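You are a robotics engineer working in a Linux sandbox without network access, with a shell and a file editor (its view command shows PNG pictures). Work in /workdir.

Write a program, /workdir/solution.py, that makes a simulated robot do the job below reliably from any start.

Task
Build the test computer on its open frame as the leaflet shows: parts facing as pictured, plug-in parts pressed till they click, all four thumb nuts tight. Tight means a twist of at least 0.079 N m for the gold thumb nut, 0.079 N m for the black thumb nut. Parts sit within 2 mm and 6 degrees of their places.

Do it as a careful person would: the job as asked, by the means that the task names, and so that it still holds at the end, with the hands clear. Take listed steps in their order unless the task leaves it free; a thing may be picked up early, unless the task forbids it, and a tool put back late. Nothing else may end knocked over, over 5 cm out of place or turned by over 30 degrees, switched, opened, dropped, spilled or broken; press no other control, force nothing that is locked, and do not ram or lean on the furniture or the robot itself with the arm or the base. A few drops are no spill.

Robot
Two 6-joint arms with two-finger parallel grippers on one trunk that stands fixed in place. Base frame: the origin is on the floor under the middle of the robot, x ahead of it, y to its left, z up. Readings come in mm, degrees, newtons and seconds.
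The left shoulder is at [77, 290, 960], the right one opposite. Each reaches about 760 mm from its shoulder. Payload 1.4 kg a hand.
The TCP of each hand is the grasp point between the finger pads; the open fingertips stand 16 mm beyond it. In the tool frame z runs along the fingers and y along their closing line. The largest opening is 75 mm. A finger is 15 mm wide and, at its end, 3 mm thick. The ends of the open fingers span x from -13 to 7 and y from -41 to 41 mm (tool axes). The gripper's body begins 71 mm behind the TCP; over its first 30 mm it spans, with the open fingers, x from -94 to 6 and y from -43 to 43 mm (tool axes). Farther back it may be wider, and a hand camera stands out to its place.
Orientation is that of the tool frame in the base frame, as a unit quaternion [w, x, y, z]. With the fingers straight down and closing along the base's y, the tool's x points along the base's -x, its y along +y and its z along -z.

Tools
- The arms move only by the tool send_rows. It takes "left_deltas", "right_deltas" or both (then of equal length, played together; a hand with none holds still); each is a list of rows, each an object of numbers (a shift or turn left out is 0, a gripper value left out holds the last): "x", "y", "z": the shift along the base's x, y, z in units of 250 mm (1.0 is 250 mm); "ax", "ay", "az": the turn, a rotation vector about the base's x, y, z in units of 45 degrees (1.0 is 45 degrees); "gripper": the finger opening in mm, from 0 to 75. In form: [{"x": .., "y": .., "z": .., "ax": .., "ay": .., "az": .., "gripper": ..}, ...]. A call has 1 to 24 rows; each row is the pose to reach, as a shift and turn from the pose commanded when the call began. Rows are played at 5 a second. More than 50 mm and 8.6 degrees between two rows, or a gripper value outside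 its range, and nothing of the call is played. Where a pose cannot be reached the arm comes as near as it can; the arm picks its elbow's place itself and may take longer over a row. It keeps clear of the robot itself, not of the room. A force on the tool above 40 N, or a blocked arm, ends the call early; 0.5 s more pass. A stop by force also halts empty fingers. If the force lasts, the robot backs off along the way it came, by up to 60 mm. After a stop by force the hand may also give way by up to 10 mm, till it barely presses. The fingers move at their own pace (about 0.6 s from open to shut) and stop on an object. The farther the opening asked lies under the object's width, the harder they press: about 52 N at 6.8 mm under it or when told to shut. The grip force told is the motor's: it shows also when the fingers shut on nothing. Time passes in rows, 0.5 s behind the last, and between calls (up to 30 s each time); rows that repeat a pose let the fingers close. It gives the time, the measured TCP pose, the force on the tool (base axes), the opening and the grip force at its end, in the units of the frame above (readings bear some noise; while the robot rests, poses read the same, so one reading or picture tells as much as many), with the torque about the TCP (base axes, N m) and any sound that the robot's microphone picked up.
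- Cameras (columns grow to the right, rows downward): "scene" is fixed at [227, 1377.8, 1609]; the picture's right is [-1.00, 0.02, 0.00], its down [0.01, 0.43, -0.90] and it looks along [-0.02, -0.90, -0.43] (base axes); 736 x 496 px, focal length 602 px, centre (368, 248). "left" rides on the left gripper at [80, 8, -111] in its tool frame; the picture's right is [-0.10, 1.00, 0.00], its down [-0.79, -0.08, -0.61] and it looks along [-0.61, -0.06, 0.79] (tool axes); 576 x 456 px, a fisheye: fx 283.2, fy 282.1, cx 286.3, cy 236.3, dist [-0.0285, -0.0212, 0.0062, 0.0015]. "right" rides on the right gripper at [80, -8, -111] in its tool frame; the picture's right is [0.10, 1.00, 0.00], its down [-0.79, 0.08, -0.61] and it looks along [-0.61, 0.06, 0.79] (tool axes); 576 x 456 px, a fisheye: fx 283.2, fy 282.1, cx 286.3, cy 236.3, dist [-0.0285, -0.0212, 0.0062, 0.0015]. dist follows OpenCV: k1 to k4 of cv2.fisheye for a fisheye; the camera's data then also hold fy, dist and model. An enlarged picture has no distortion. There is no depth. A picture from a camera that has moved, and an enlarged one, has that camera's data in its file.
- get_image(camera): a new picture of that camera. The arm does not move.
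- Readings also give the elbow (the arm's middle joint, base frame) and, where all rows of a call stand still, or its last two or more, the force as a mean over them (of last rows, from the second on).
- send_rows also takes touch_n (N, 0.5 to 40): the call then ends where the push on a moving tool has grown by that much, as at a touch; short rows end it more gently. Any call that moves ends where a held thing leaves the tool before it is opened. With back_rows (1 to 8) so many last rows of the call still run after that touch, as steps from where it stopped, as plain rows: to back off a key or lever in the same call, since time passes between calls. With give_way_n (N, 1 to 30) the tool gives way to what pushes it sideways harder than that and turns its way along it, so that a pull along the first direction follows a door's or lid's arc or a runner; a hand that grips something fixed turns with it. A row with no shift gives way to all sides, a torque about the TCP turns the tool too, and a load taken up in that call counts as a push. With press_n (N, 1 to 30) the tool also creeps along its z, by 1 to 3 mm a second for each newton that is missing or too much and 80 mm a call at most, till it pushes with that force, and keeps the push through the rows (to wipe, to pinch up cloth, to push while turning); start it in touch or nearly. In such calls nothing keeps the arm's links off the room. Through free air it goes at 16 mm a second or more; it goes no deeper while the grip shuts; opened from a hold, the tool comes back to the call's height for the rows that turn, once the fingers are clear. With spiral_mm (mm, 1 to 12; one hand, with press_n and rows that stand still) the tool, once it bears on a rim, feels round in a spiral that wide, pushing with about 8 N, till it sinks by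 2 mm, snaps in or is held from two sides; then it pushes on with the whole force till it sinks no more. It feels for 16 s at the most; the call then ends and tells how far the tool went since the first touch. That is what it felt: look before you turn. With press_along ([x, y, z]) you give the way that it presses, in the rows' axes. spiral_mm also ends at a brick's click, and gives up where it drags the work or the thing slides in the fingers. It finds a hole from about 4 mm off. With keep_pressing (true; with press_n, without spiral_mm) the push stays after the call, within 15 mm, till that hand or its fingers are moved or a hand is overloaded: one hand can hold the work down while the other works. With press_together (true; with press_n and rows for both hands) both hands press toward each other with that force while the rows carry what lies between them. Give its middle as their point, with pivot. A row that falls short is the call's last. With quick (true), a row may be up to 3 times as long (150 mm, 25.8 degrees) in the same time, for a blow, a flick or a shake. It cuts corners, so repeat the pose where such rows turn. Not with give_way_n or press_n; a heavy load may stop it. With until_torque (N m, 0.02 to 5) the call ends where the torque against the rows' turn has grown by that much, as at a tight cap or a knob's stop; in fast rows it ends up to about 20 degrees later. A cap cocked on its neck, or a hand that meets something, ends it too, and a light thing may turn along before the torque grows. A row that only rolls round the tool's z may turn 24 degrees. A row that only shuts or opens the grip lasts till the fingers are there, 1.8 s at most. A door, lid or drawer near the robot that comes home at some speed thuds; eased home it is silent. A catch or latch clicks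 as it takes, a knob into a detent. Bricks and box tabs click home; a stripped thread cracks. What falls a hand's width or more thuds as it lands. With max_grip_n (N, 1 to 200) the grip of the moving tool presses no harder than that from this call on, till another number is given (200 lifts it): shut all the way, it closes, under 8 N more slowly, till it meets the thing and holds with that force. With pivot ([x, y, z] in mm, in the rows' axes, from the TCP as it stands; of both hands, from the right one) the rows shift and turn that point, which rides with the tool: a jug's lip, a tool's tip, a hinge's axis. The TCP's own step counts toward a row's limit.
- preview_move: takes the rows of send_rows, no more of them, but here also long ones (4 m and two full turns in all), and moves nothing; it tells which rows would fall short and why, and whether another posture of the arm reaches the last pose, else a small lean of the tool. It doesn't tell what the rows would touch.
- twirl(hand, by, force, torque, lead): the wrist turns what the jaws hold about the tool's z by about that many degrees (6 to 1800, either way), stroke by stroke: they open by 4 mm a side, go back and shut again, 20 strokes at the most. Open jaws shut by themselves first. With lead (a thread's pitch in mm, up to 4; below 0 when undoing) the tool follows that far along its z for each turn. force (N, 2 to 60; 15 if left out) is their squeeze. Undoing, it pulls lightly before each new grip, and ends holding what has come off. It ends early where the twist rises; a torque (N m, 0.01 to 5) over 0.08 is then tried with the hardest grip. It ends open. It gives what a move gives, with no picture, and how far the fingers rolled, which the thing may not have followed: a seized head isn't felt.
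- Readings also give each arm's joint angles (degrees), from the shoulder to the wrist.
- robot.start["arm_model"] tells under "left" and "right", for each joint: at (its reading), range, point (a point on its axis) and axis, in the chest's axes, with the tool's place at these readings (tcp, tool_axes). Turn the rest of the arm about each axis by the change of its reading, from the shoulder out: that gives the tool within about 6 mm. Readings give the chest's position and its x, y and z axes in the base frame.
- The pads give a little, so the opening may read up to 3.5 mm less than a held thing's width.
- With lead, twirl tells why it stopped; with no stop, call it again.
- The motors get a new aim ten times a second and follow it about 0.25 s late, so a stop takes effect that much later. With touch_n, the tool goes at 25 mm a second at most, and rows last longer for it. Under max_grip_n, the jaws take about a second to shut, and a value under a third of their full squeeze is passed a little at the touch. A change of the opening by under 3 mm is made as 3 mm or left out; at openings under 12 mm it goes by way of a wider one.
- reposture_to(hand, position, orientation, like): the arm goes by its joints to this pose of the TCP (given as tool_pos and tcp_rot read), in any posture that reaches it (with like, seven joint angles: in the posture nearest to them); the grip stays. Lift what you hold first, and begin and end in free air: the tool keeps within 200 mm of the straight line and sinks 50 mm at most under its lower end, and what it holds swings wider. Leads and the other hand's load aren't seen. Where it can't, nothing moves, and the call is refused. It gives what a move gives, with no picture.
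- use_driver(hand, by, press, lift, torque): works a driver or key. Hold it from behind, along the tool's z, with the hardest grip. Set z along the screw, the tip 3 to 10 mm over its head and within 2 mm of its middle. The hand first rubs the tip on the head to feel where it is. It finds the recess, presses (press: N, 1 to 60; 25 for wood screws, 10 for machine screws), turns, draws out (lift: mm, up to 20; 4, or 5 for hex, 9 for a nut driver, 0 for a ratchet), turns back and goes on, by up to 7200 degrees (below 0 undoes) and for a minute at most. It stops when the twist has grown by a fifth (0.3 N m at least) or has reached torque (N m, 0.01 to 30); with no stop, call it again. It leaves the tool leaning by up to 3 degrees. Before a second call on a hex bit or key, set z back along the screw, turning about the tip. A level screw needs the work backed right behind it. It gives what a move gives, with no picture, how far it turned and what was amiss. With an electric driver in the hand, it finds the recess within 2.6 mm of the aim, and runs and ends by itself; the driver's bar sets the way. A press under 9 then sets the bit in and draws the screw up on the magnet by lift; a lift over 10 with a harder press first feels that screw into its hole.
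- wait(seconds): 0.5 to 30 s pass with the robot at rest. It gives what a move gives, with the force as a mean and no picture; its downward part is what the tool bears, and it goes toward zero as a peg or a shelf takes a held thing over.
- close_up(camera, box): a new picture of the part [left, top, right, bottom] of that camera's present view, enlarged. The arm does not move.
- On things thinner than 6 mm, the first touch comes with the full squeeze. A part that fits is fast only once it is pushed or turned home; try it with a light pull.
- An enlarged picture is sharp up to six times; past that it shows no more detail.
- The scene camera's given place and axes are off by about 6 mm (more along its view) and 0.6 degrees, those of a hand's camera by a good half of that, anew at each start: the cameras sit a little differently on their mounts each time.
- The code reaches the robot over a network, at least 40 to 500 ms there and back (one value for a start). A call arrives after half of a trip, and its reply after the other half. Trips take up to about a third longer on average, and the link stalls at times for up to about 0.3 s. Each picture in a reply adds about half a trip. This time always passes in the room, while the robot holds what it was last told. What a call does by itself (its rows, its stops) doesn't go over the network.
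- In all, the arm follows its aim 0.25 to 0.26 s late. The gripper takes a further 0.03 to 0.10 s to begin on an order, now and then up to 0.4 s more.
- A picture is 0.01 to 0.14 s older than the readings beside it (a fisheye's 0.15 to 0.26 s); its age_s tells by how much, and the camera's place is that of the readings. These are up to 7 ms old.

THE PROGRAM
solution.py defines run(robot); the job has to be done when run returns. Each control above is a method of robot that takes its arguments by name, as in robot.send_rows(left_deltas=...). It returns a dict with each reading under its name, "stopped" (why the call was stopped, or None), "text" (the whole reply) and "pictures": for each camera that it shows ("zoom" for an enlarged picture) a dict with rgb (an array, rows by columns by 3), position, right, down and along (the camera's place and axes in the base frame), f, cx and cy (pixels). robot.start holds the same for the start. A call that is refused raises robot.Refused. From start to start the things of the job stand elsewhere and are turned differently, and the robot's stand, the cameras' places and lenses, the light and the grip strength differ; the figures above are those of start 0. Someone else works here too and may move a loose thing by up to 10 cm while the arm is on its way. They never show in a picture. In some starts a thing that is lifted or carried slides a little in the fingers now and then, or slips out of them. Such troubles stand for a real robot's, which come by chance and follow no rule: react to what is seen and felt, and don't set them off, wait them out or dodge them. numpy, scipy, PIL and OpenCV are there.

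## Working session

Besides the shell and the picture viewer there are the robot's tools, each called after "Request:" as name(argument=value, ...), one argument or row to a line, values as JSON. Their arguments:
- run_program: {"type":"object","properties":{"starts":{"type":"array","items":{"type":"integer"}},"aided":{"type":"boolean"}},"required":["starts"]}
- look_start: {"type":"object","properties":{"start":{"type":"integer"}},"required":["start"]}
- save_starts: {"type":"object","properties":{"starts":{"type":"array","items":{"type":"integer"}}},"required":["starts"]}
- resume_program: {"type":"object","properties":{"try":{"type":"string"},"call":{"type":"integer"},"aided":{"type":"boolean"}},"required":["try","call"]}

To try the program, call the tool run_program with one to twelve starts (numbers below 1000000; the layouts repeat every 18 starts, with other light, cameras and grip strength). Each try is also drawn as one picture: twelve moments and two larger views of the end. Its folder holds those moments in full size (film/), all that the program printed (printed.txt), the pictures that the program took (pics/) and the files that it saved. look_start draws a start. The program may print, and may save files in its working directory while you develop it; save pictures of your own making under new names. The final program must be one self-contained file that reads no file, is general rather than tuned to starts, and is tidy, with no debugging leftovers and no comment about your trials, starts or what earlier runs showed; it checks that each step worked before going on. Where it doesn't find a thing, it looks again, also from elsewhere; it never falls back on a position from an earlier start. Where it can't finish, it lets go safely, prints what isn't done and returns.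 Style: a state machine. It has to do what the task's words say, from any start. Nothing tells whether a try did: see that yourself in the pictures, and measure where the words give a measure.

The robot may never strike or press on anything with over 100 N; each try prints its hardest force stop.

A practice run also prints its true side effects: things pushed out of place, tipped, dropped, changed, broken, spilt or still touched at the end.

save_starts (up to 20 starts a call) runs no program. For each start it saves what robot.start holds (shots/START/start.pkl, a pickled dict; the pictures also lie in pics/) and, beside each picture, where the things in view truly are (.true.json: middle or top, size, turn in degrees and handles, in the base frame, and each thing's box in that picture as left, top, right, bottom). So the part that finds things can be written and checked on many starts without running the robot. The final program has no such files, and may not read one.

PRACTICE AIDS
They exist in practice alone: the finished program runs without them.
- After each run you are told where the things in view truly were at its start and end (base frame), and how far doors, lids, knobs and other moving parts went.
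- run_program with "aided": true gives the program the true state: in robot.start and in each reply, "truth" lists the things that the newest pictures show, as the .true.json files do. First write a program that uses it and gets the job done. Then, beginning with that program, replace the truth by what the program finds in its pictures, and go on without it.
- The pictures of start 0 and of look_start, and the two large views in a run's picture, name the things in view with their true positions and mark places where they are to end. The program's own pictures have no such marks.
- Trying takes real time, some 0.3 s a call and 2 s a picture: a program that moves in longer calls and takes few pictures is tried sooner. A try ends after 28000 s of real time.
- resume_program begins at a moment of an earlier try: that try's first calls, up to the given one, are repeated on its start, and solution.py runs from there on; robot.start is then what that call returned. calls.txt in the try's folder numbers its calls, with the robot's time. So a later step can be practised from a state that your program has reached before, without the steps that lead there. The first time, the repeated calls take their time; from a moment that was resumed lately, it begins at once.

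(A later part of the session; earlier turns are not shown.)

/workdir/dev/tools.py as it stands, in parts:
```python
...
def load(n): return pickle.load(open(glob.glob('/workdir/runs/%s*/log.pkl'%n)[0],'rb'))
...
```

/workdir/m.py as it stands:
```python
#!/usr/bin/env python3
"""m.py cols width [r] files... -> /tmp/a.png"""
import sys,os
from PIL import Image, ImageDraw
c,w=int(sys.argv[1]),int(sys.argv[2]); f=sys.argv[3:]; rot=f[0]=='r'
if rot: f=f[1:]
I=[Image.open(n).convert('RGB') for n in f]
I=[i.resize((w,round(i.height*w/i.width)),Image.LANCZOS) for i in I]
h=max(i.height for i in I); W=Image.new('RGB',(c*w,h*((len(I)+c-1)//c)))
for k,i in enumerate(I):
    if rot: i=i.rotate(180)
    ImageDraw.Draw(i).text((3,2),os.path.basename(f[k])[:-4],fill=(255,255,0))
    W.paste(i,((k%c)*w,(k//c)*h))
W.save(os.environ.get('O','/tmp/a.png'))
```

```bash
cd /workdir && grep -n "fan" runs/056_start69/printed.txt | grep -v "coax\|Trouble" | sed -n 1,200p | cut -c1-170 | awk 'NR%1==0' | tail -90
```

```text
331:105 meas fan           ok  q0.80 s0.83 c0.78 n397 su2.0 tw[ 1.6  1.9 -1.1  0.1  0.2  0.1] @[ 771.3 -291.3  747.7]
334:106 meas fan           ok  q0.82 s0.84 c0.80 n346 su0.6 tw[ 3.2 -0.8 -0.8 -0.2 -0.  -0.5] @[ 753.2 -320.8  747.9]
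335:choose fan
338:== checkpoint 396 drag fan t=942 real=1078
340:107 meas fan           ok  q0.75 s0.74 c0.77 n361 su2.1 tw[ 2.1  1.6  0.7 -0.1  0.1 -0.1] @[ 755.5 -319.2  749.2]
343:108 meas fan           ok  q0.75 s0.75 c0.76 n357 su0.7 tw[ 4.8 -1.4  0.7 -0.1  0.1 -0.2] @[ 744.8 -341.4  749.2]
344:choose fan
347:== checkpoint 408 drag fan t=970 real=1103
349:109 meas fan           ok  q0.70 s0.71 c0.69 n407 su2.9 tw[ 4.   3.9  2.2  0.3 -0.4  0.6] @[ 748.5 -337.4  750.9]
351:110 meas fan           BAD q0.18 s0.12 c0.26 n406 su4.4 tw[ 24.6  15.1   2.5   0.8  -0.  -23.1] @[ 729.6 -389.9  751.2]
352:== checkpoint 420 search fan t=1005 real=1135
355:guess fan 1.12 [ 730.9  -348.26  756.  ]
356:guess fan 1.3 [ 734.57 -348.15  759.23]
358:112 iden fan           ok  q0.78 s0.78 c0.79 n421 su0.8 tw[ 2.2  3.3 -2.6  1.2  0.9  0.5] @[ 737.5 -345.4  750.6]
359:choose fan
362:== checkpoint 426 drag fan t=1013 real=1149
364:113 meas fan           ok  q0.72 s0.75 c0.69 n334 su2.0 tw[ 4.3 -0.9 -0.1 -0.1 -0.3  0. ] @[ 741.8 -346.5  750.8]
367:114 meas fan           ok  q0.72 s0.73 c0.70 n355 su1.5 tw[11.3 -0.8 -0.4 -0.2 -0.7 -0.4] @[ 716.3 -405.8  750.5]
368:choose fan
371:== checkpoint 438 drag fan t=1048 real=1181
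373:115 meas fan           ok  q0.71 s0.75 c0.67 n420 su1.7 tw[-0.6  1.8 -0.4 -0.   0.3  0.3] @[ 715.4 -403.9  750.3]
375:116 meas fan           ok  q0.75 s0.78 c0.72 n344 su6.2 tw[48.6 13.3  0.1 -0.1 -0.1 -0.1] @[ 718.6 -406.7  750.8]
376:choose fan
379:== checkpoint 450 drag fan t=1077 real=1211
380:117 meas fan           ok  q0.71 s0.76 c0.68 n433 su1.9 tw[-1.4  2.1  0.3  0.   0.3  0.2] @[ 715.6 -404.9  750.8]
382:118 meas fan           ok  q0.76 s0.79 c0.72 n336 su1.9 tw[14.8  5.2  0.3 -0.1 -0.2 -2.3] @[ 684.8 -414.8  750.8]
383:choose fan
386:== checkpoint 460 drag fan t=1102 real=1240
387:119 meas fan           ok  q0.77 s0.78 c0.76 n418 su0.5 tw[-0.6 -0.3 -0.1 -0.   0.1  0. ] @[ 683.7 -415.2  750.4]
389:120 meas fan           ok  q0.74 s0.76 c0.71 n444 su1.0 tw[ 2.6 -2.9  1.7 -0.  -0.1 -3.9] @[ 562.6 -422.9  752.2]
390:choose fan
393:== checkpoint 472 drag fan t=1135 real=1279
394:121 meas fan           ok  q0.70 s0.72 c0.69 n360 su1.5 tw[-2.3  1.1  0.3  0.2  0.2 -0. ] @[ 559.3 -421.4  751.2]
396:122 meas fan           ok  q0.73 s0.76 c0.69 n438 su0.7 tw[ 3.2 -1.2  1.  -0.3 -0.1  0.6] @[ 443.2 -421.2  751.9]
397:choose fan
400:== checkpoint 483 tip_up fan t=1165 real=1314
401:123 meas fan           ok  q0.69 s0.65 c0.72 n649 su2.6 tw[-3.9  1.4  1.8  0.7  0.  -0.2] @[ 438.7 -419.6  753.1]
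404:124 meas fan           ok  q0.73 s0.73 c0.74 n281 su1.1 tw[-1.2 -1.7 -0.8  3.4 -1.8 -0.2] @[ 440.6 -353.9  783.2]
405:choose fan pick right 25.87 38.4 [ 0.03  0.06 -1.  ] [ 440.64 -353.67  783.38]
406:== checkpoint 494 pick fan t=1196 real=1350
407:125 meas fan           ok  q0.65 s0.58 c0.73 n424 su1.3 tw[-0.1 -1.2 -0.2 -2.4 -0.   0.2] @[ 440.5 -354.9  783.2]
408:126 meas fan           ok  q0.64 s0.63 c0.64 n460 su1.9 tw[-0.2 -1.1 -0.7 -0.2  0.1 -0. ] @[ 440.3 -355.8  782.6]
411:choose fan put_down right 24.19 38.4 [-0. -0. -1.] [ 430. -420.  780.]
412:== checkpoint 502 put_down fan t=1218 real=1379
413:127 meas fan           ok  q0.65 s0.83 c0.50 n461 su1.3 tw[ 0.2  0.9 -0.6 -1.2 -0.4  0. ] @[ 430.2 -420.9  802.1]
414:choose fan pick right 11.36 38.4 [ 0.   -0.5  -0.87] [ 429.09 -418.25  780.  ]
415:== checkpoint 509 pick fan t=1241 real=1413
416:128 meas fan           ok  q0.84 s0.89 c0.79 n343 su1.5 tw[ 1.   1.  -2.1  0.1  0.   0.1] @[ 430.1 -417.2  777.9]
417:129 meas fan           ok  q0.85 s0.89 c0.80 n349 su0.6 tw[-0.3 -0.5 -0.2 -0.   0.   0. ] @[ 429.3 -418.4  778.9]
420:choose fan deliver right 4.52 38.4 [-0.06  0.49 -0.87] [405.19  47.72 838.05]
421:== checkpoint 518 deliver fan t=1263 real=1434
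424:131 meas fan           ok  q0.76 s0.74 c0.78 n323 su1.1 tw[-0.  -0.7  0.7 -0.   0.5 -0.4] @[398.6  45.7 873.3]
427:133 meas fan           ok  q0.79 s0.75 c0.83 n315 su0.4 tw[ 0.  -0.2  0.2  0.   0.   0. ] @[404.5  46.2 858.9]
434:135 meas fan           ok  q0.77 s0.72 c0.82 n298 su0.3 tw[ 0.1 -0.1  0.1  0.   0.  -0. ] @[406.2  45.1 854.9]
436:137 meas fan           ok  q0.66 s0.65 c0.68 n600 su2.1 tw[-0.6 -0.8  0.2 -0.7  0.   0.6] @[405.7  44.8 855. ]
440:139 meas fan           ok  q0.74 s0.68 c0.80 n327 su0.5 tw[ 0.  -0.  -0.  -0.1 -0.1  0.1] @[405.3  46.4 857.8]
442:141 meas fan           ok  q0.66 s0.63 c0.69 n615 su1.1 tw[-0.3 -0.1 -0.1 -0.1 -0.1  0. ] @[405.   46.3 857.7]
452:143 meas fan           ok  q0.75 s0.69 c0.82 n326 su1.9 tw[-0.2  1.1  0.5  0.2  0.1  0.1] @[405.5  47.3 855.2]
454:145 meas fan           ok  q0.65 s0.62 c0.68 n607 su1.1 tw[-0.4  0.2  0.1 -0.3 -0.1  0. ] @[405.1  47.6 855.3]
458:147 meas fan           ok  q0.75 s0.70 c0.81 n325 su1.6 tw[-0.   0.7  0.2  0.3  0.1  0.1] @[404.7  47.  857.5]
460:149 meas fan           ok  q0.64 s0.60 c0.67 n603 su0.5 tw[-0.1  0.  -0.1 -0.3 -0.  -0.1] @[404.6  46.9 857.4]
467:== checkpoint 555 check fan t=1354 real=1601
470:151 meas fan           ok  q0.72 s0.66 c0.79 n323 su2.1 tw[-0.1  0.  -4.5  0.1  0.4 -1.2] @[404.8  47.8 838.9]
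472:153 meas fan           ok  q0.67 s0.66 c0.67 n426 su1.9 tw[-0.1  0.5 -0.6 -0.2 -0.4 -0.3] @[404.7  48.2 838.5]
474:== checkpoint 559 press fan t=1356 real=1608
476:155 meas fan           ok  q0.72 s0.67 c0.77 n395 su1.7 tw[-0.2  0.3 -0.4  0.  -0.1 -0. ] @[404.6  48.4 838.1]
483:== checkpoint 576 check fan t=1409 real=1687
485:157 meas fan           ok  q0.75 s0.71 c0.79 n381 su2.4 tw[-0.3  1.1 -4.7 -1.3 -0.5 -1.3] @[404.6  48.8 838.7]
487:== checkpoint 578 press fan t=1411 real=1690
489:159 meas fan           ok  q0.59 s0.59 c0.59 n467 su2.8 tw[-0.  -0.3 -0.2  1.2  0.2 -0.4] @[404.6  48.4 838.5]
496:== checkpoint 594 check fan t=1451 real=1758
498:161 meas fan           ok  q0.60 s0.62 c0.59 n461 su3.0 tw[-0.3  0.7 -4.5 -0.2 -0.7 -1.7] @[404.6  48.2 838.9]
500:== checkpoint 596 press fan t=1453 real=1762
502:163 meas fan           ok  q0.77 s0.75 c0.78 n322 su1.4 tw[ 0.2  0.  -1.1  0.1  0.3  0.1] @[404.8  48.2 838. ]
510:== checkpoint 613 check fan t=1496 real=1833
512:165 meas fan           ok  q0.78 s0.75 c0.80 n335 su2.5 tw[-0.3  0.2 -5.6 -0.1 -0.5 -1.3] @[404.9  47.6 837.8]
514:== checkpoint 615 press fan t=1498 real=1836
516:167 meas fan           ok  q0.76 s0.74 c0.79 n327 su1.0 tw[ 0.1  0.2 -0.1 -0.   0.1 -0.1] @[405.   47.7 837.7]
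524:== checkpoint 633 check fan t=1540 real=1911
526:169 meas fan           ok  q0.78 s0.76 c0.80 n334 su2.5 tw[-0.2  0.4 -5.6 -0.3 -0.5 -1.3] @[405.   47.7 837.9]
528:== checkpoint 635 press fan t=1542 real=1914
530:171 meas fan           ok  q0.77 s0.74 c0.79 n328 su0.8 tw[ 0.1  0.1 -0.2  0.1  0.  -0.1] @[405.1  47.7 837.7]
538:== checkpoint 652 check fan t=1582 real=1982
540:173 meas fan           ok  q0.79 s0.77 c0.80 n332 su2.4 tw[-0.2  0.5 -5.4 -0.4 -0.4 -1.3] @[405.2  47.8 838.1]
542:== checkpoint 654 press fan t=1584 real=1986
544:175 meas fan           ok  q0.79 s0.78 c0.80 n333 su0.7 tw[-0.  -0.  -0.4  0.1 -0.  -0.1] @[405.1  47.7 837.7]
552:== checkpoint 671 check fan t=1623 real=2056
554:177 meas fan           ok  q0.77 s0.74 c0.80 n335 su2.3 tw[-0.2  0.5 -5.  -0.5 -0.5 -1.3] @[405.2  47.7 838.5]
556:Not sure: the fan is down in its socket, but no click was heard
557:== checkpoint 673 accept fan t=1625 real=2059
```

```bash
cd /workdir && ls runs/056_start69/pics | grep png | awk -F_ '$1>=470 && $1<=525' | tr '\n' ' '; sed -n 470,525p runs/056_start69/calls.txt | cut -c1-110 | grep -v send_rows
```

```text
475_zoom.png 478_right.png 479_right.png 480_zoom.png 481_zoom.png 485_zoom.png 486_zoom.png 493_zoom.png 494_zoom.png 497_zoom.png 498_zoom.png 506_zoom.png 510_zoom.png 517_zoom.png 520_zoom.png 472 1135.6 s close_up
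475 1144.5 s close_up
483 1165.8 s close_up
486 1174.3 s close_up
494 1196.0 s close_up
497 1206.7 s close_up
500 1213.1 s close_up
504 1229.1 s close_up
513 1251.3 s close_up
516 1257.9 s close_up
521 1275.2 s close_up
522 1275.8 s close_up
524 1280.1 s close_up
525 1280.7 s close_up
```

```bash
cd /workdir && P=runs/056_start69/pics; ./m.py 3 576 $P/478_right.png $P/480_zoom.png $P/481_zoom.png $P/485_zoom.png $P/486_zoom.png $P/493_zoom.png $P/494_zoom.png $P/497_zoom.png $P/506_zoom.png
```

```text
(no output)
```

View /tmp/a.png

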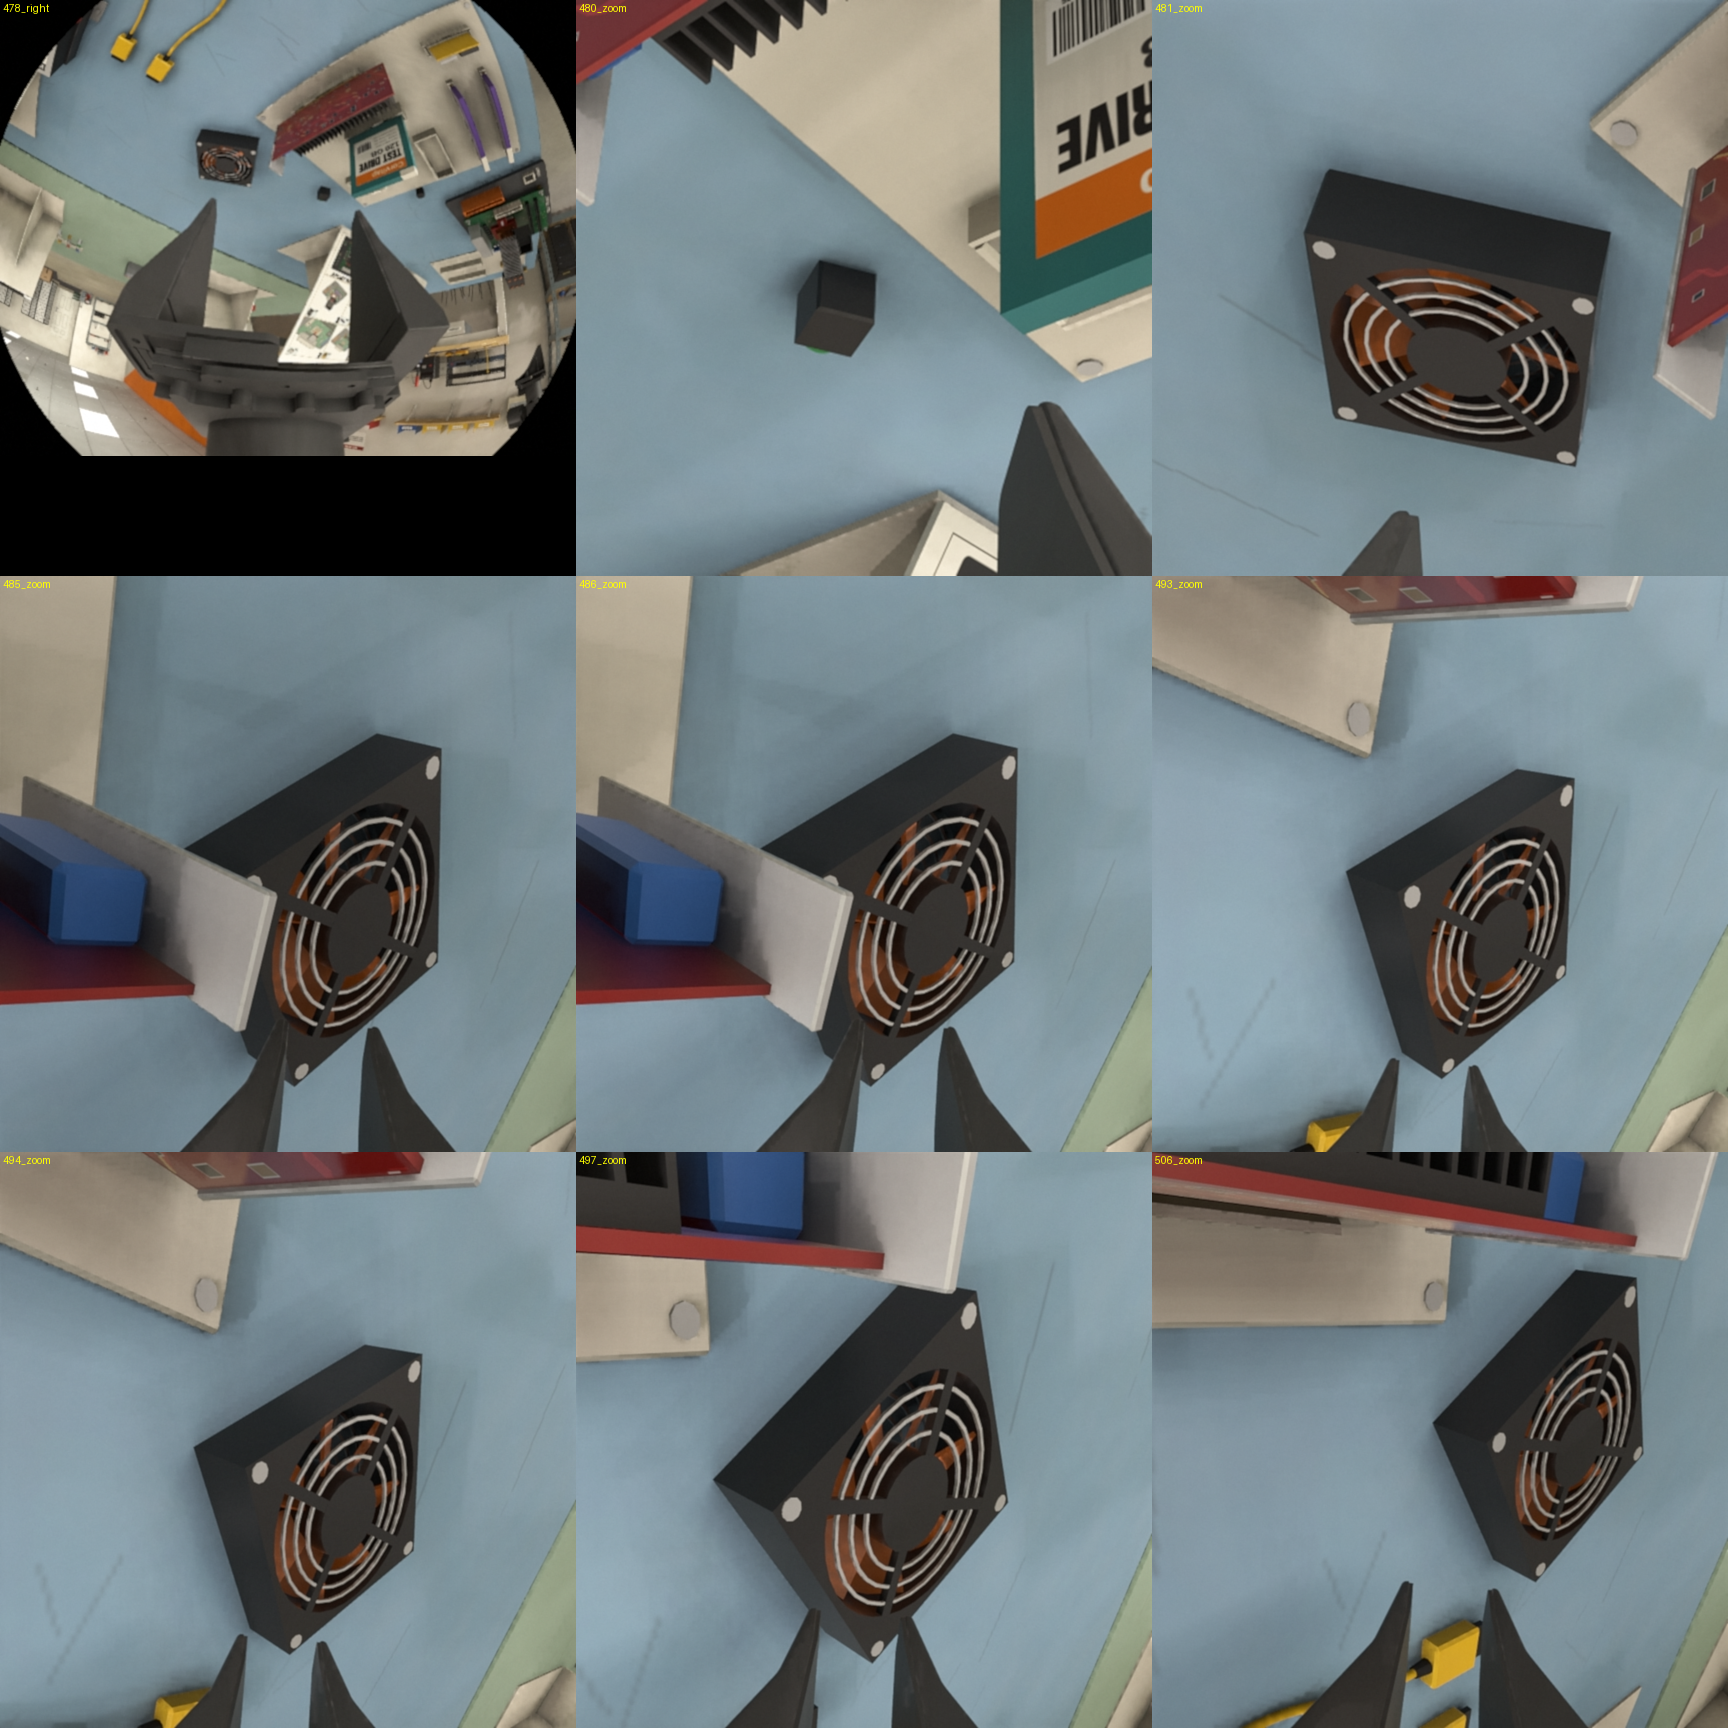

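```bash
cd /workdir && python3 - <<'E'
import json,glob,numpy as np,os
fs=sorted(glob.glob('runs/056_start69/pics/*.json'),key=lambda f:int(os.path.basename(f).split('_')[0]))
for f in fs:
    n=int(os.path.basename(f).split('_')[0])
    if 585<n<700: d=json.load(open(f)); print(os.path.basename(f),np.round(d['position']),d['f'])
E
```

```text
590_zoom.json [432. -97. 963.] 562.5
591_zoom.json [267. 321. 980.] 1413.0
593_zoom.json [429. -96. 964.] 556.7
594_zoom.json [429. -96. 964.] 556.7
595_zoom.json [267. 321. 980.] 1401.3
601_zoom.json [431. -96. 961.] 553.6
602_zoom.json [431. -96. 961.] 553.6
603_zoom.json [266. 321. 980.] 1401.3
605_zoom.json [429. -96. 963.] 557.0
606_zoom.json [429. -96. 963.] 557.0
607_zoom.json [266. 321. 980.] 1398.1
618_zoom.json [ 428. -100.  994.] 593.9
619_zoom.json [ 428. -100.  994.] 593.9
620_zoom.json [266. 321. 980.] 1416.3
623_zoom.json [ 388.  140. 1033.] 821.3
639_zoom.json [ 385.  138. 1038.] 816.3
642_zoom.json [ 310.   57. 1023.] 821.9
658_zoom.json [ 311.   52. 1033.] 842.2
660_zoom.json [ 400.  154. 1017.] 708.2
678_zoom.json [ 396.  157. 1024.] 757.7
680_zoom.json [ 400.  154. 1016.] 714.9
698_zoom.json [ 396.  157. 1028.] 763.5
```

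```bash
cd /workdir && P=runs/056_start69/pics; ls $P | grep png | awk -F_ '$1>=520 && $1<=592' | tr '\n' ' '; python3 - <<'E'
import json,glob,numpy as np,os
fs=sorted(glob.glob('/workdir/runs/056_start69/pics/*.json'),key=lambda f:int(os.path.basename(f).split('_')[0]))
for f in fs:
    n=int(os.path.basename(f).split('_')[0])
    if 520<=n<592: d=json.load(open(f)); print(os.path.basename(f),np.round(d['position']),d['f'])
E
```

```text
520_zoom.png 529_zoom.png 533_zoom.png 541_zoom.png 544_zoom.png 552_zoom.png 556_zoom.png 559_zoom.png 563_zoom.png 572_zoom.png 575_zoom.png 581_zoom.png 582_zoom.png 584_zoom.png 585_zoom.png 590_zoom.png 591_zoom.png 520_zoom.json [ 622. -308.  891.] 592.2
529_zoom.json [ 494. -314.  905.] 543.3
533_zoom.json [ 438. -387.  868.] 429.9
541_zoom.json [ 339. -330.  882.] 395.8
544_zoom.json [ 371. -506.  924.] 753.3
552_zoom.json [ 366. -358. 1006.] 779.4
556_zoom.json [ 358. -366.  990.] 752.9
559_zoom.json [ 360. -359.  936.] 573.3
563_zoom.json [ 443. -494.  944.] 567.4
572_zoom.json [ 418. -248.  929.] 659.6
575_zoom.json [ 418. -274.  880.] 541.1
581_zoom.json [425. -97. 980.] 566.8
582_zoom.json [425. -97. 980.] 566.8
584_zoom.json [431. -96. 966.] 562.5
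585_zoom.json [431. -96. 966.] 562.5
590_zoom.json [432. -97. 963.] 562.5
591_zoom.json [267. 321. 980.] 1413.0
```

```bash
cd /workdir && P=runs/056_start69/pics; ./m.py 3 576 $P/533_zoom.png $P/541_zoom.png $P/544_zoom.png $P/552_zoom.png $P/556_zoom.png $P/559_zoom.png $P/563_zoom.png $P/572_zoom.png $P/575_zoom.png
```

```text
(no output)
```

View /tmp/a.png

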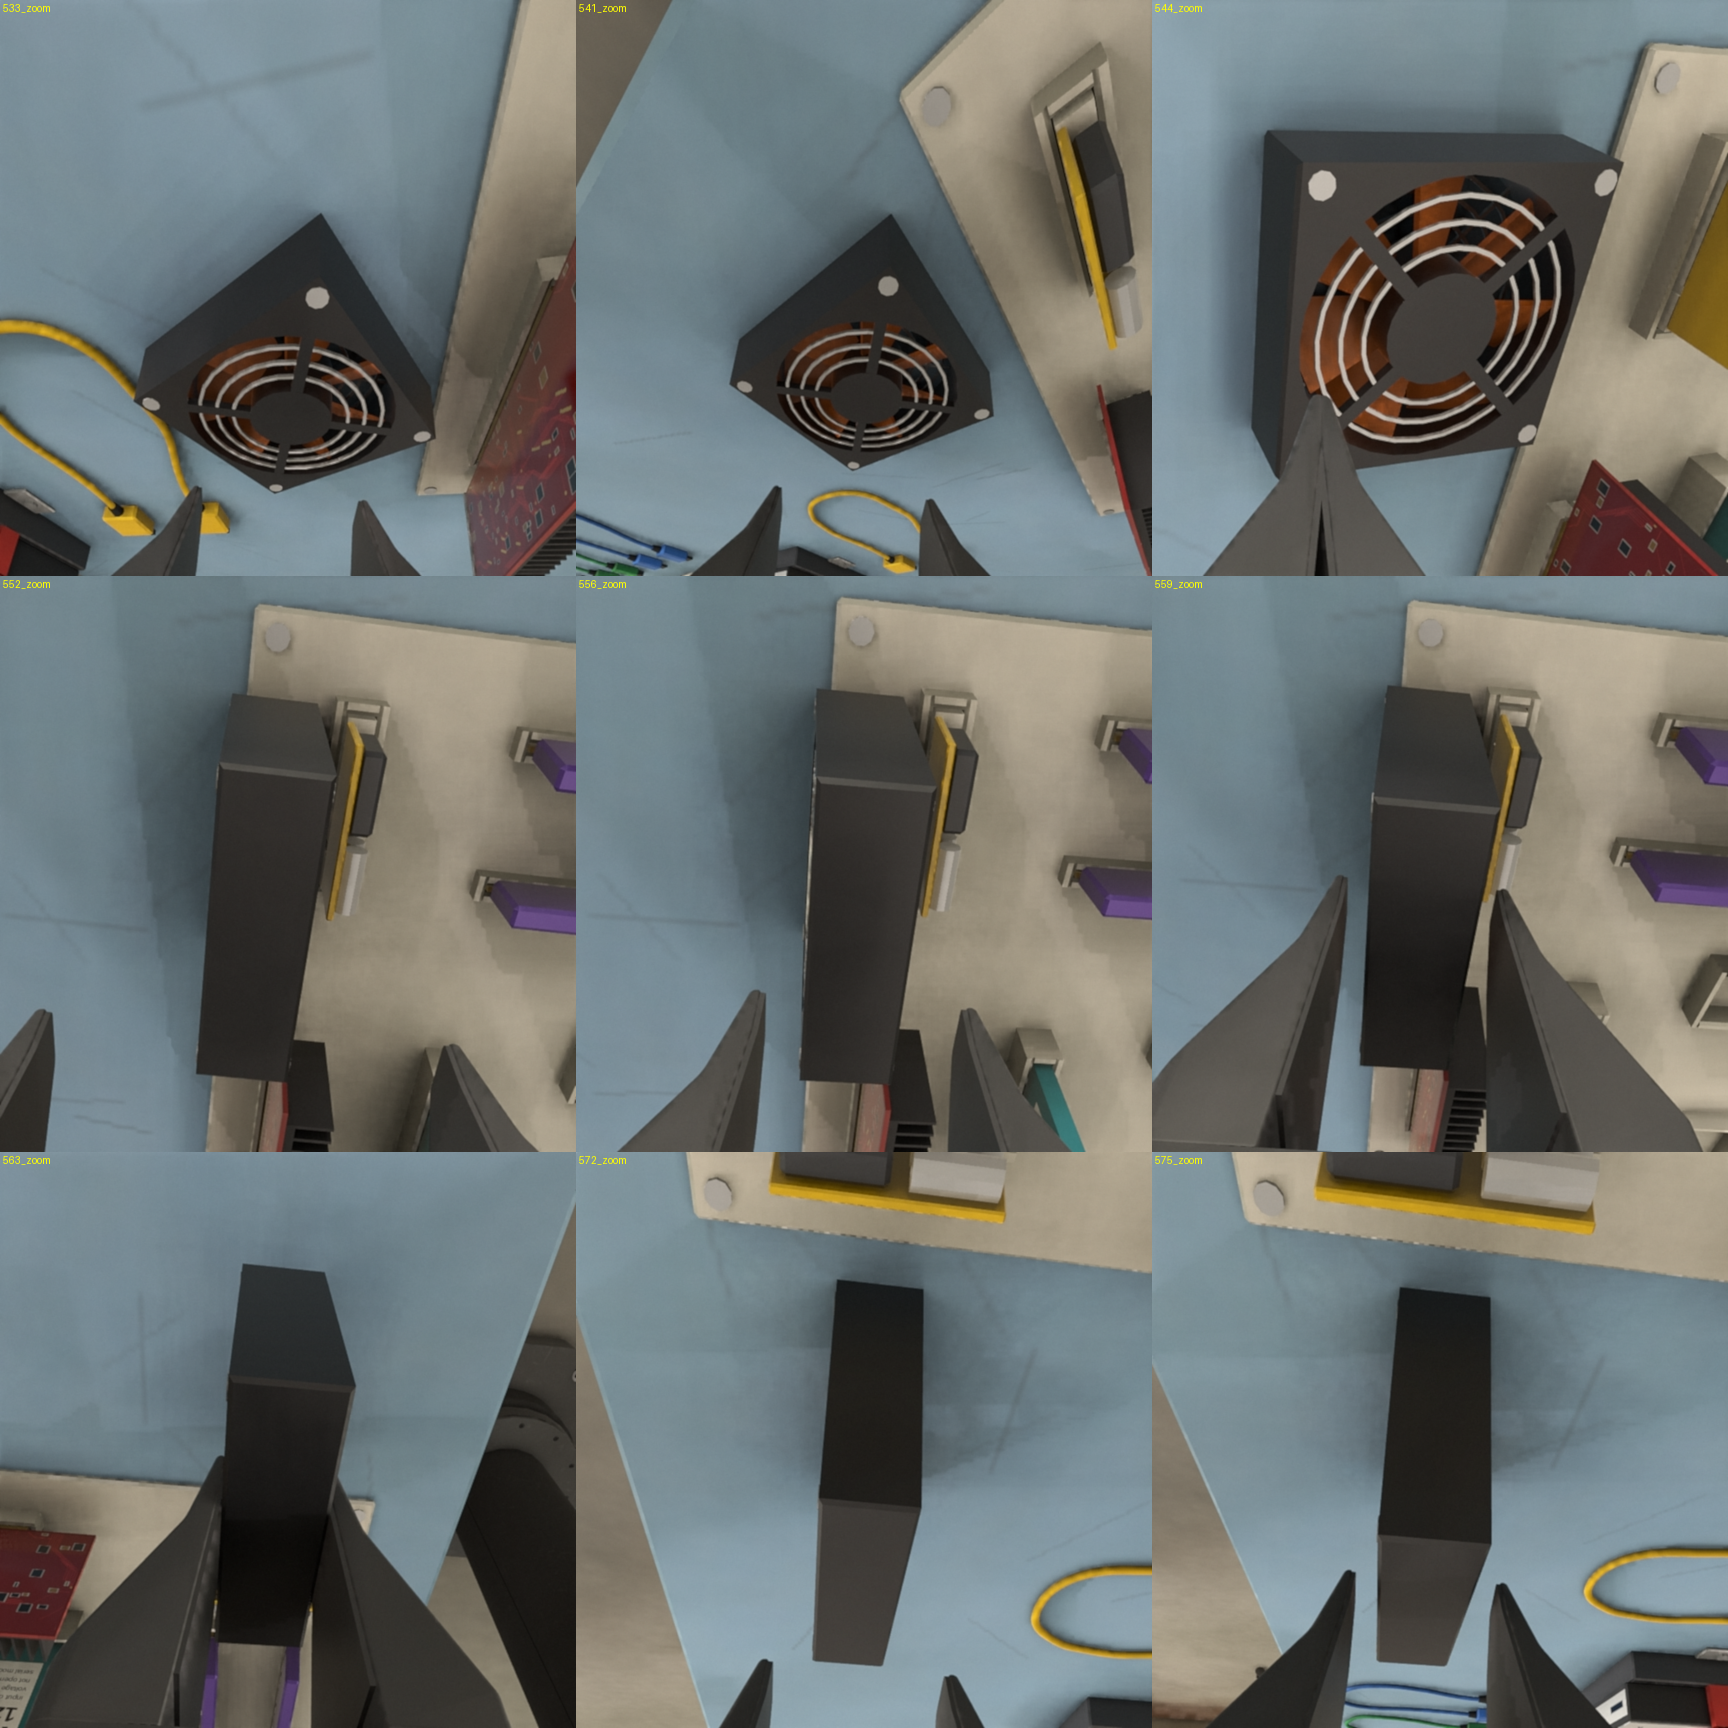

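```bash
cd /workdir && cat dev/trace.py; sed -n 1,200p dev/t_hole.py | head -70; for r in 054_start30 055_start52 055_start45 049_start24 045_start22; do echo $r; grep -n " fan " runs/$r/printed.txt | grep "iden\|meas" | cut -c1-20 | tr '\n' ';'; echo; done
```

```text
import pickle, time, os
np.set_printoptions(linewidth=200,suppress=True,precision=2)
TR={'n':0,'save':True,'dir':'.','quiet':False}
def overlay(view,things,others=(),most=1500):
    im=np.ascontiguousarray(np.clip(view.rgb,0,255).astype(np.uint8))
    for k,(sh,T) in enumerate(things):
        o=Outline(view,sh,T,others,most)
        for p,w in zip(view.project(apply(T,o.points)),o.weight):
            cv2.circle(im,(int(round(p[0]*8)),int(round(p[1]*8))),6,(255,0,255) if w==1 else (255,255,0) if w>.5 else (0,255,255),-1,cv2.LINE_AA,3)
    return im
def trace(what,*a):
    if what in('measure','identify'):
        name,m,good,view,scene=a; TR['n']+=1
        if not TR['quiet']: print('%03d %s %-13s %s q%.2f s%.2f c%.2f n%d su%.1f tw%s @%s'%(TR['n'],what[:4],name,'ok ' if good else 'BAD',m.quality,m.support,m.colours,m.count,m.surprise,m.twist.round(1),m.frame[:3,3].round(1)))
        if TR['save']:
            im=overlay(view,[(m.shape,m.frame)],m.others)[::-1,::-1].copy()
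            cv2.putText(im,'%d %s %.2f'%(TR['n'],name,m.quality),(4,18),0,.6,(0,255,0) if good else (255,0,0),2)
            cv2.imwrite(os.path.join(TR['dir'],'m%03d.jpg'%TR['n']),im[...,::-1],[cv2.IMWRITE_JPEG_QUALITY,88])
    elif not TR['quiet']: print(what,*[np.round(x,2) if isinstance(x,(np.ndarray,float)) else x for x in a])
exec(open('/workdir/dev/replay.py').read())
import re
TR['save']=False
class Tape:
    def __init__(s,run,call): s.run=run; s.names=[n for c,n in call_pics(run).items() if c>call]
    def next(s): return loadpic(s.run,s.names[0])
    def close_up(s,camera,box): return dict(pictures=dict(zoom=s.next()))
    def get_image(s,camera): return dict(pictures={camera:s.next()})
if __name__=='__main__':
  for run in sys.argv[1:]:
    todo=[(int(m.group(1)),m.group(2),m.group(3)) for m in re.finditer(r'== checkpoint (\d+) (pick|deliver) (\w+ nut)',open('/workdir/runs/%s/printed.txt'%run).read())]
    for call,state,name in todo[:14]:
        job=ck(run,call); t=job.thing; arm=job.move.arm; S=job.scene
        if t.local is None or (state=='deliver' and isinstance(job.goal,Aside)): continue
        arm.robot=Tape(run,call); TR['quiet']=True; out=[]
        for k in range(2):
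            try: arm.picture([0,0,9,9]); 
            except Exception as e: break
            arm.robot=Tape(run,call); arm.robot.names=arm.robot.names[k:]
            v=S.picture(arm,[0,0,9,9]); arm.robot=Tape(run,call); arm.robot.names=arm.robot.names[k+1:]
            if state=='deliver': S.measure(arm,v,S.computer,STANDING,NUDGED)
            ok=S.measure(arm,v,t,*((SETTLED,NUDGED) if state=='pick' else (SLIDING,SLIPPED)))
            L=[]; tr=trace; trace=lambda *a:L.append(np.round(a[2:],2).tolist()); keep=t.local; r=S.turn_about(v,t); t.local=keep; trace=tr
            out.append((ok,round(v.grain(t.middle),2),L,r))
        print(run,call,state,name,*out)
054_start30
57:017 meas fan     ;624:195 meas fan    ;625:196 meas fan    ;636:198 meas fan    ;638:200 meas fan    ;647:202 meas fan    ;651:204 meas fan    ;659:206 meas fan    ;
055_start52
50:015 meas fan     ;734:226 meas fan    ;735:227 meas fan    ;746:228 meas fan    ;749:229 meas fan    ;750:230 meas fan    ;763:232 meas fan    ;765:234 meas fan    ;775:236 meas fan    ;777:238 meas fan    ;780:240 meas fan    ;782:242 meas fan    ;792:244 meas fan    ;794:246 meas fan    ;798:248 meas fan    ;800:250 meas fan    ;811:252 meas fan    ;813:254 meas fan    ;819:256 meas fan    ;821:258 meas fan    ;825:260 meas fan    ;832:262 meas fan    ;
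055_start45
80:022 meas fan     ;86:025 iden fan     ;90:026 iden fan     ;108:032 iden fan    ;692:218 meas fan    ;695:219 meas fan    ;700:220 meas fan    ;703:221 meas fan    ;709:222 meas fan    ;712:223 meas fan    ;718:224 meas fan    ;721:225 meas fan    ;727:226 meas fan    ;730:227 meas fan    ;735:228 meas fan    ;737:229 meas fan    ;742:230 meas fan    ;744:231 meas fan    ;750:232 meas fan    ;752:233 meas fan    ;758:234 meas fan    ;760:235 meas fan    ;765:236 meas fan    ;768:237 meas fan    ;771:238 meas fan    ;772:239 meas fan    ;778:240 meas fan    ;779:241 meas fan    ;781:242 meas fan    ;789:244 meas fan    ;791:246 meas fan    ;798:248 meas fan    ;802:250 meas fan    ;810:252 meas fan    ;
049_start24
28:027 meas fan     ;30:029 iden fan     ;602:217 meas fan    ;604:218 meas fan    ;609:219 meas fan    ;611:220 meas fan    ;616:221 meas fan    ;619:222 meas fan    ;622:223 meas fan    ;623:224 meas fan    ;630:225 meas fan    ;633:226 meas fan    ;634:227 meas fan    ;643:229 meas fan    ;645:231 meas fan    ;659:235 meas fan    ;674:237 meas fan    ;675:238 meas fan    ;686:240 meas fan    ;688:242 meas fan    ;698:244 meas fan    ;702:246 meas fan    ;709:248 meas fan    ;
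045_start22
25:024 meas fan     ;29:028 iden fan     ;33:032 iden fan     ;38:035 iden fan     ;487:202 meas fan    ;489:203 meas fan    ;494:204 meas fan    ;497:205 meas fan    ;500:206 meas fan    ;501:207 meas fan    ;507:208 meas fan    ;510:209 meas fan    ;511:210 meas fan    ;521:211 iden fan    ;524:213 iden fan    ;525:214 iden fan    ;526:215 iden fan    ;528:216 iden fan    ;536:218 iden fan    ;540:219 iden fan    ;541:220 iden fan    ;543:221 iden fan    ;545:222 iden fan    ;546:223 iden fan    ;551:224 iden fan    ;552:225 iden fan    ;560:227 iden fan    ;562:228 iden fan    ;564:229 iden fan    ;565:230 iden fan    ;577:232 iden fan    ;579:233 iden fan    ;581:234 iden fan    ;582:235 iden fan    ;585:236 iden fan    ;588:237 iden fan    ;596:238 iden fan    ;598:239 iden fan    ;599:240 iden fan    ;602:242 iden fan    ;636:257 iden fan    ;638:258 iden fan    ;639:259 iden fan    ;642:261 iden fan    ;
```

```bash
cd /workdir && R=runs; ./m.py 4 480 $R/054_start30/m{017,195,196,198}.jpg $R/055_start45/m{025,026,237,238,239,240,241,242}.jpg $R/049_start24/m{029,219,222,223}.jpg
```

```text
(no output)
```

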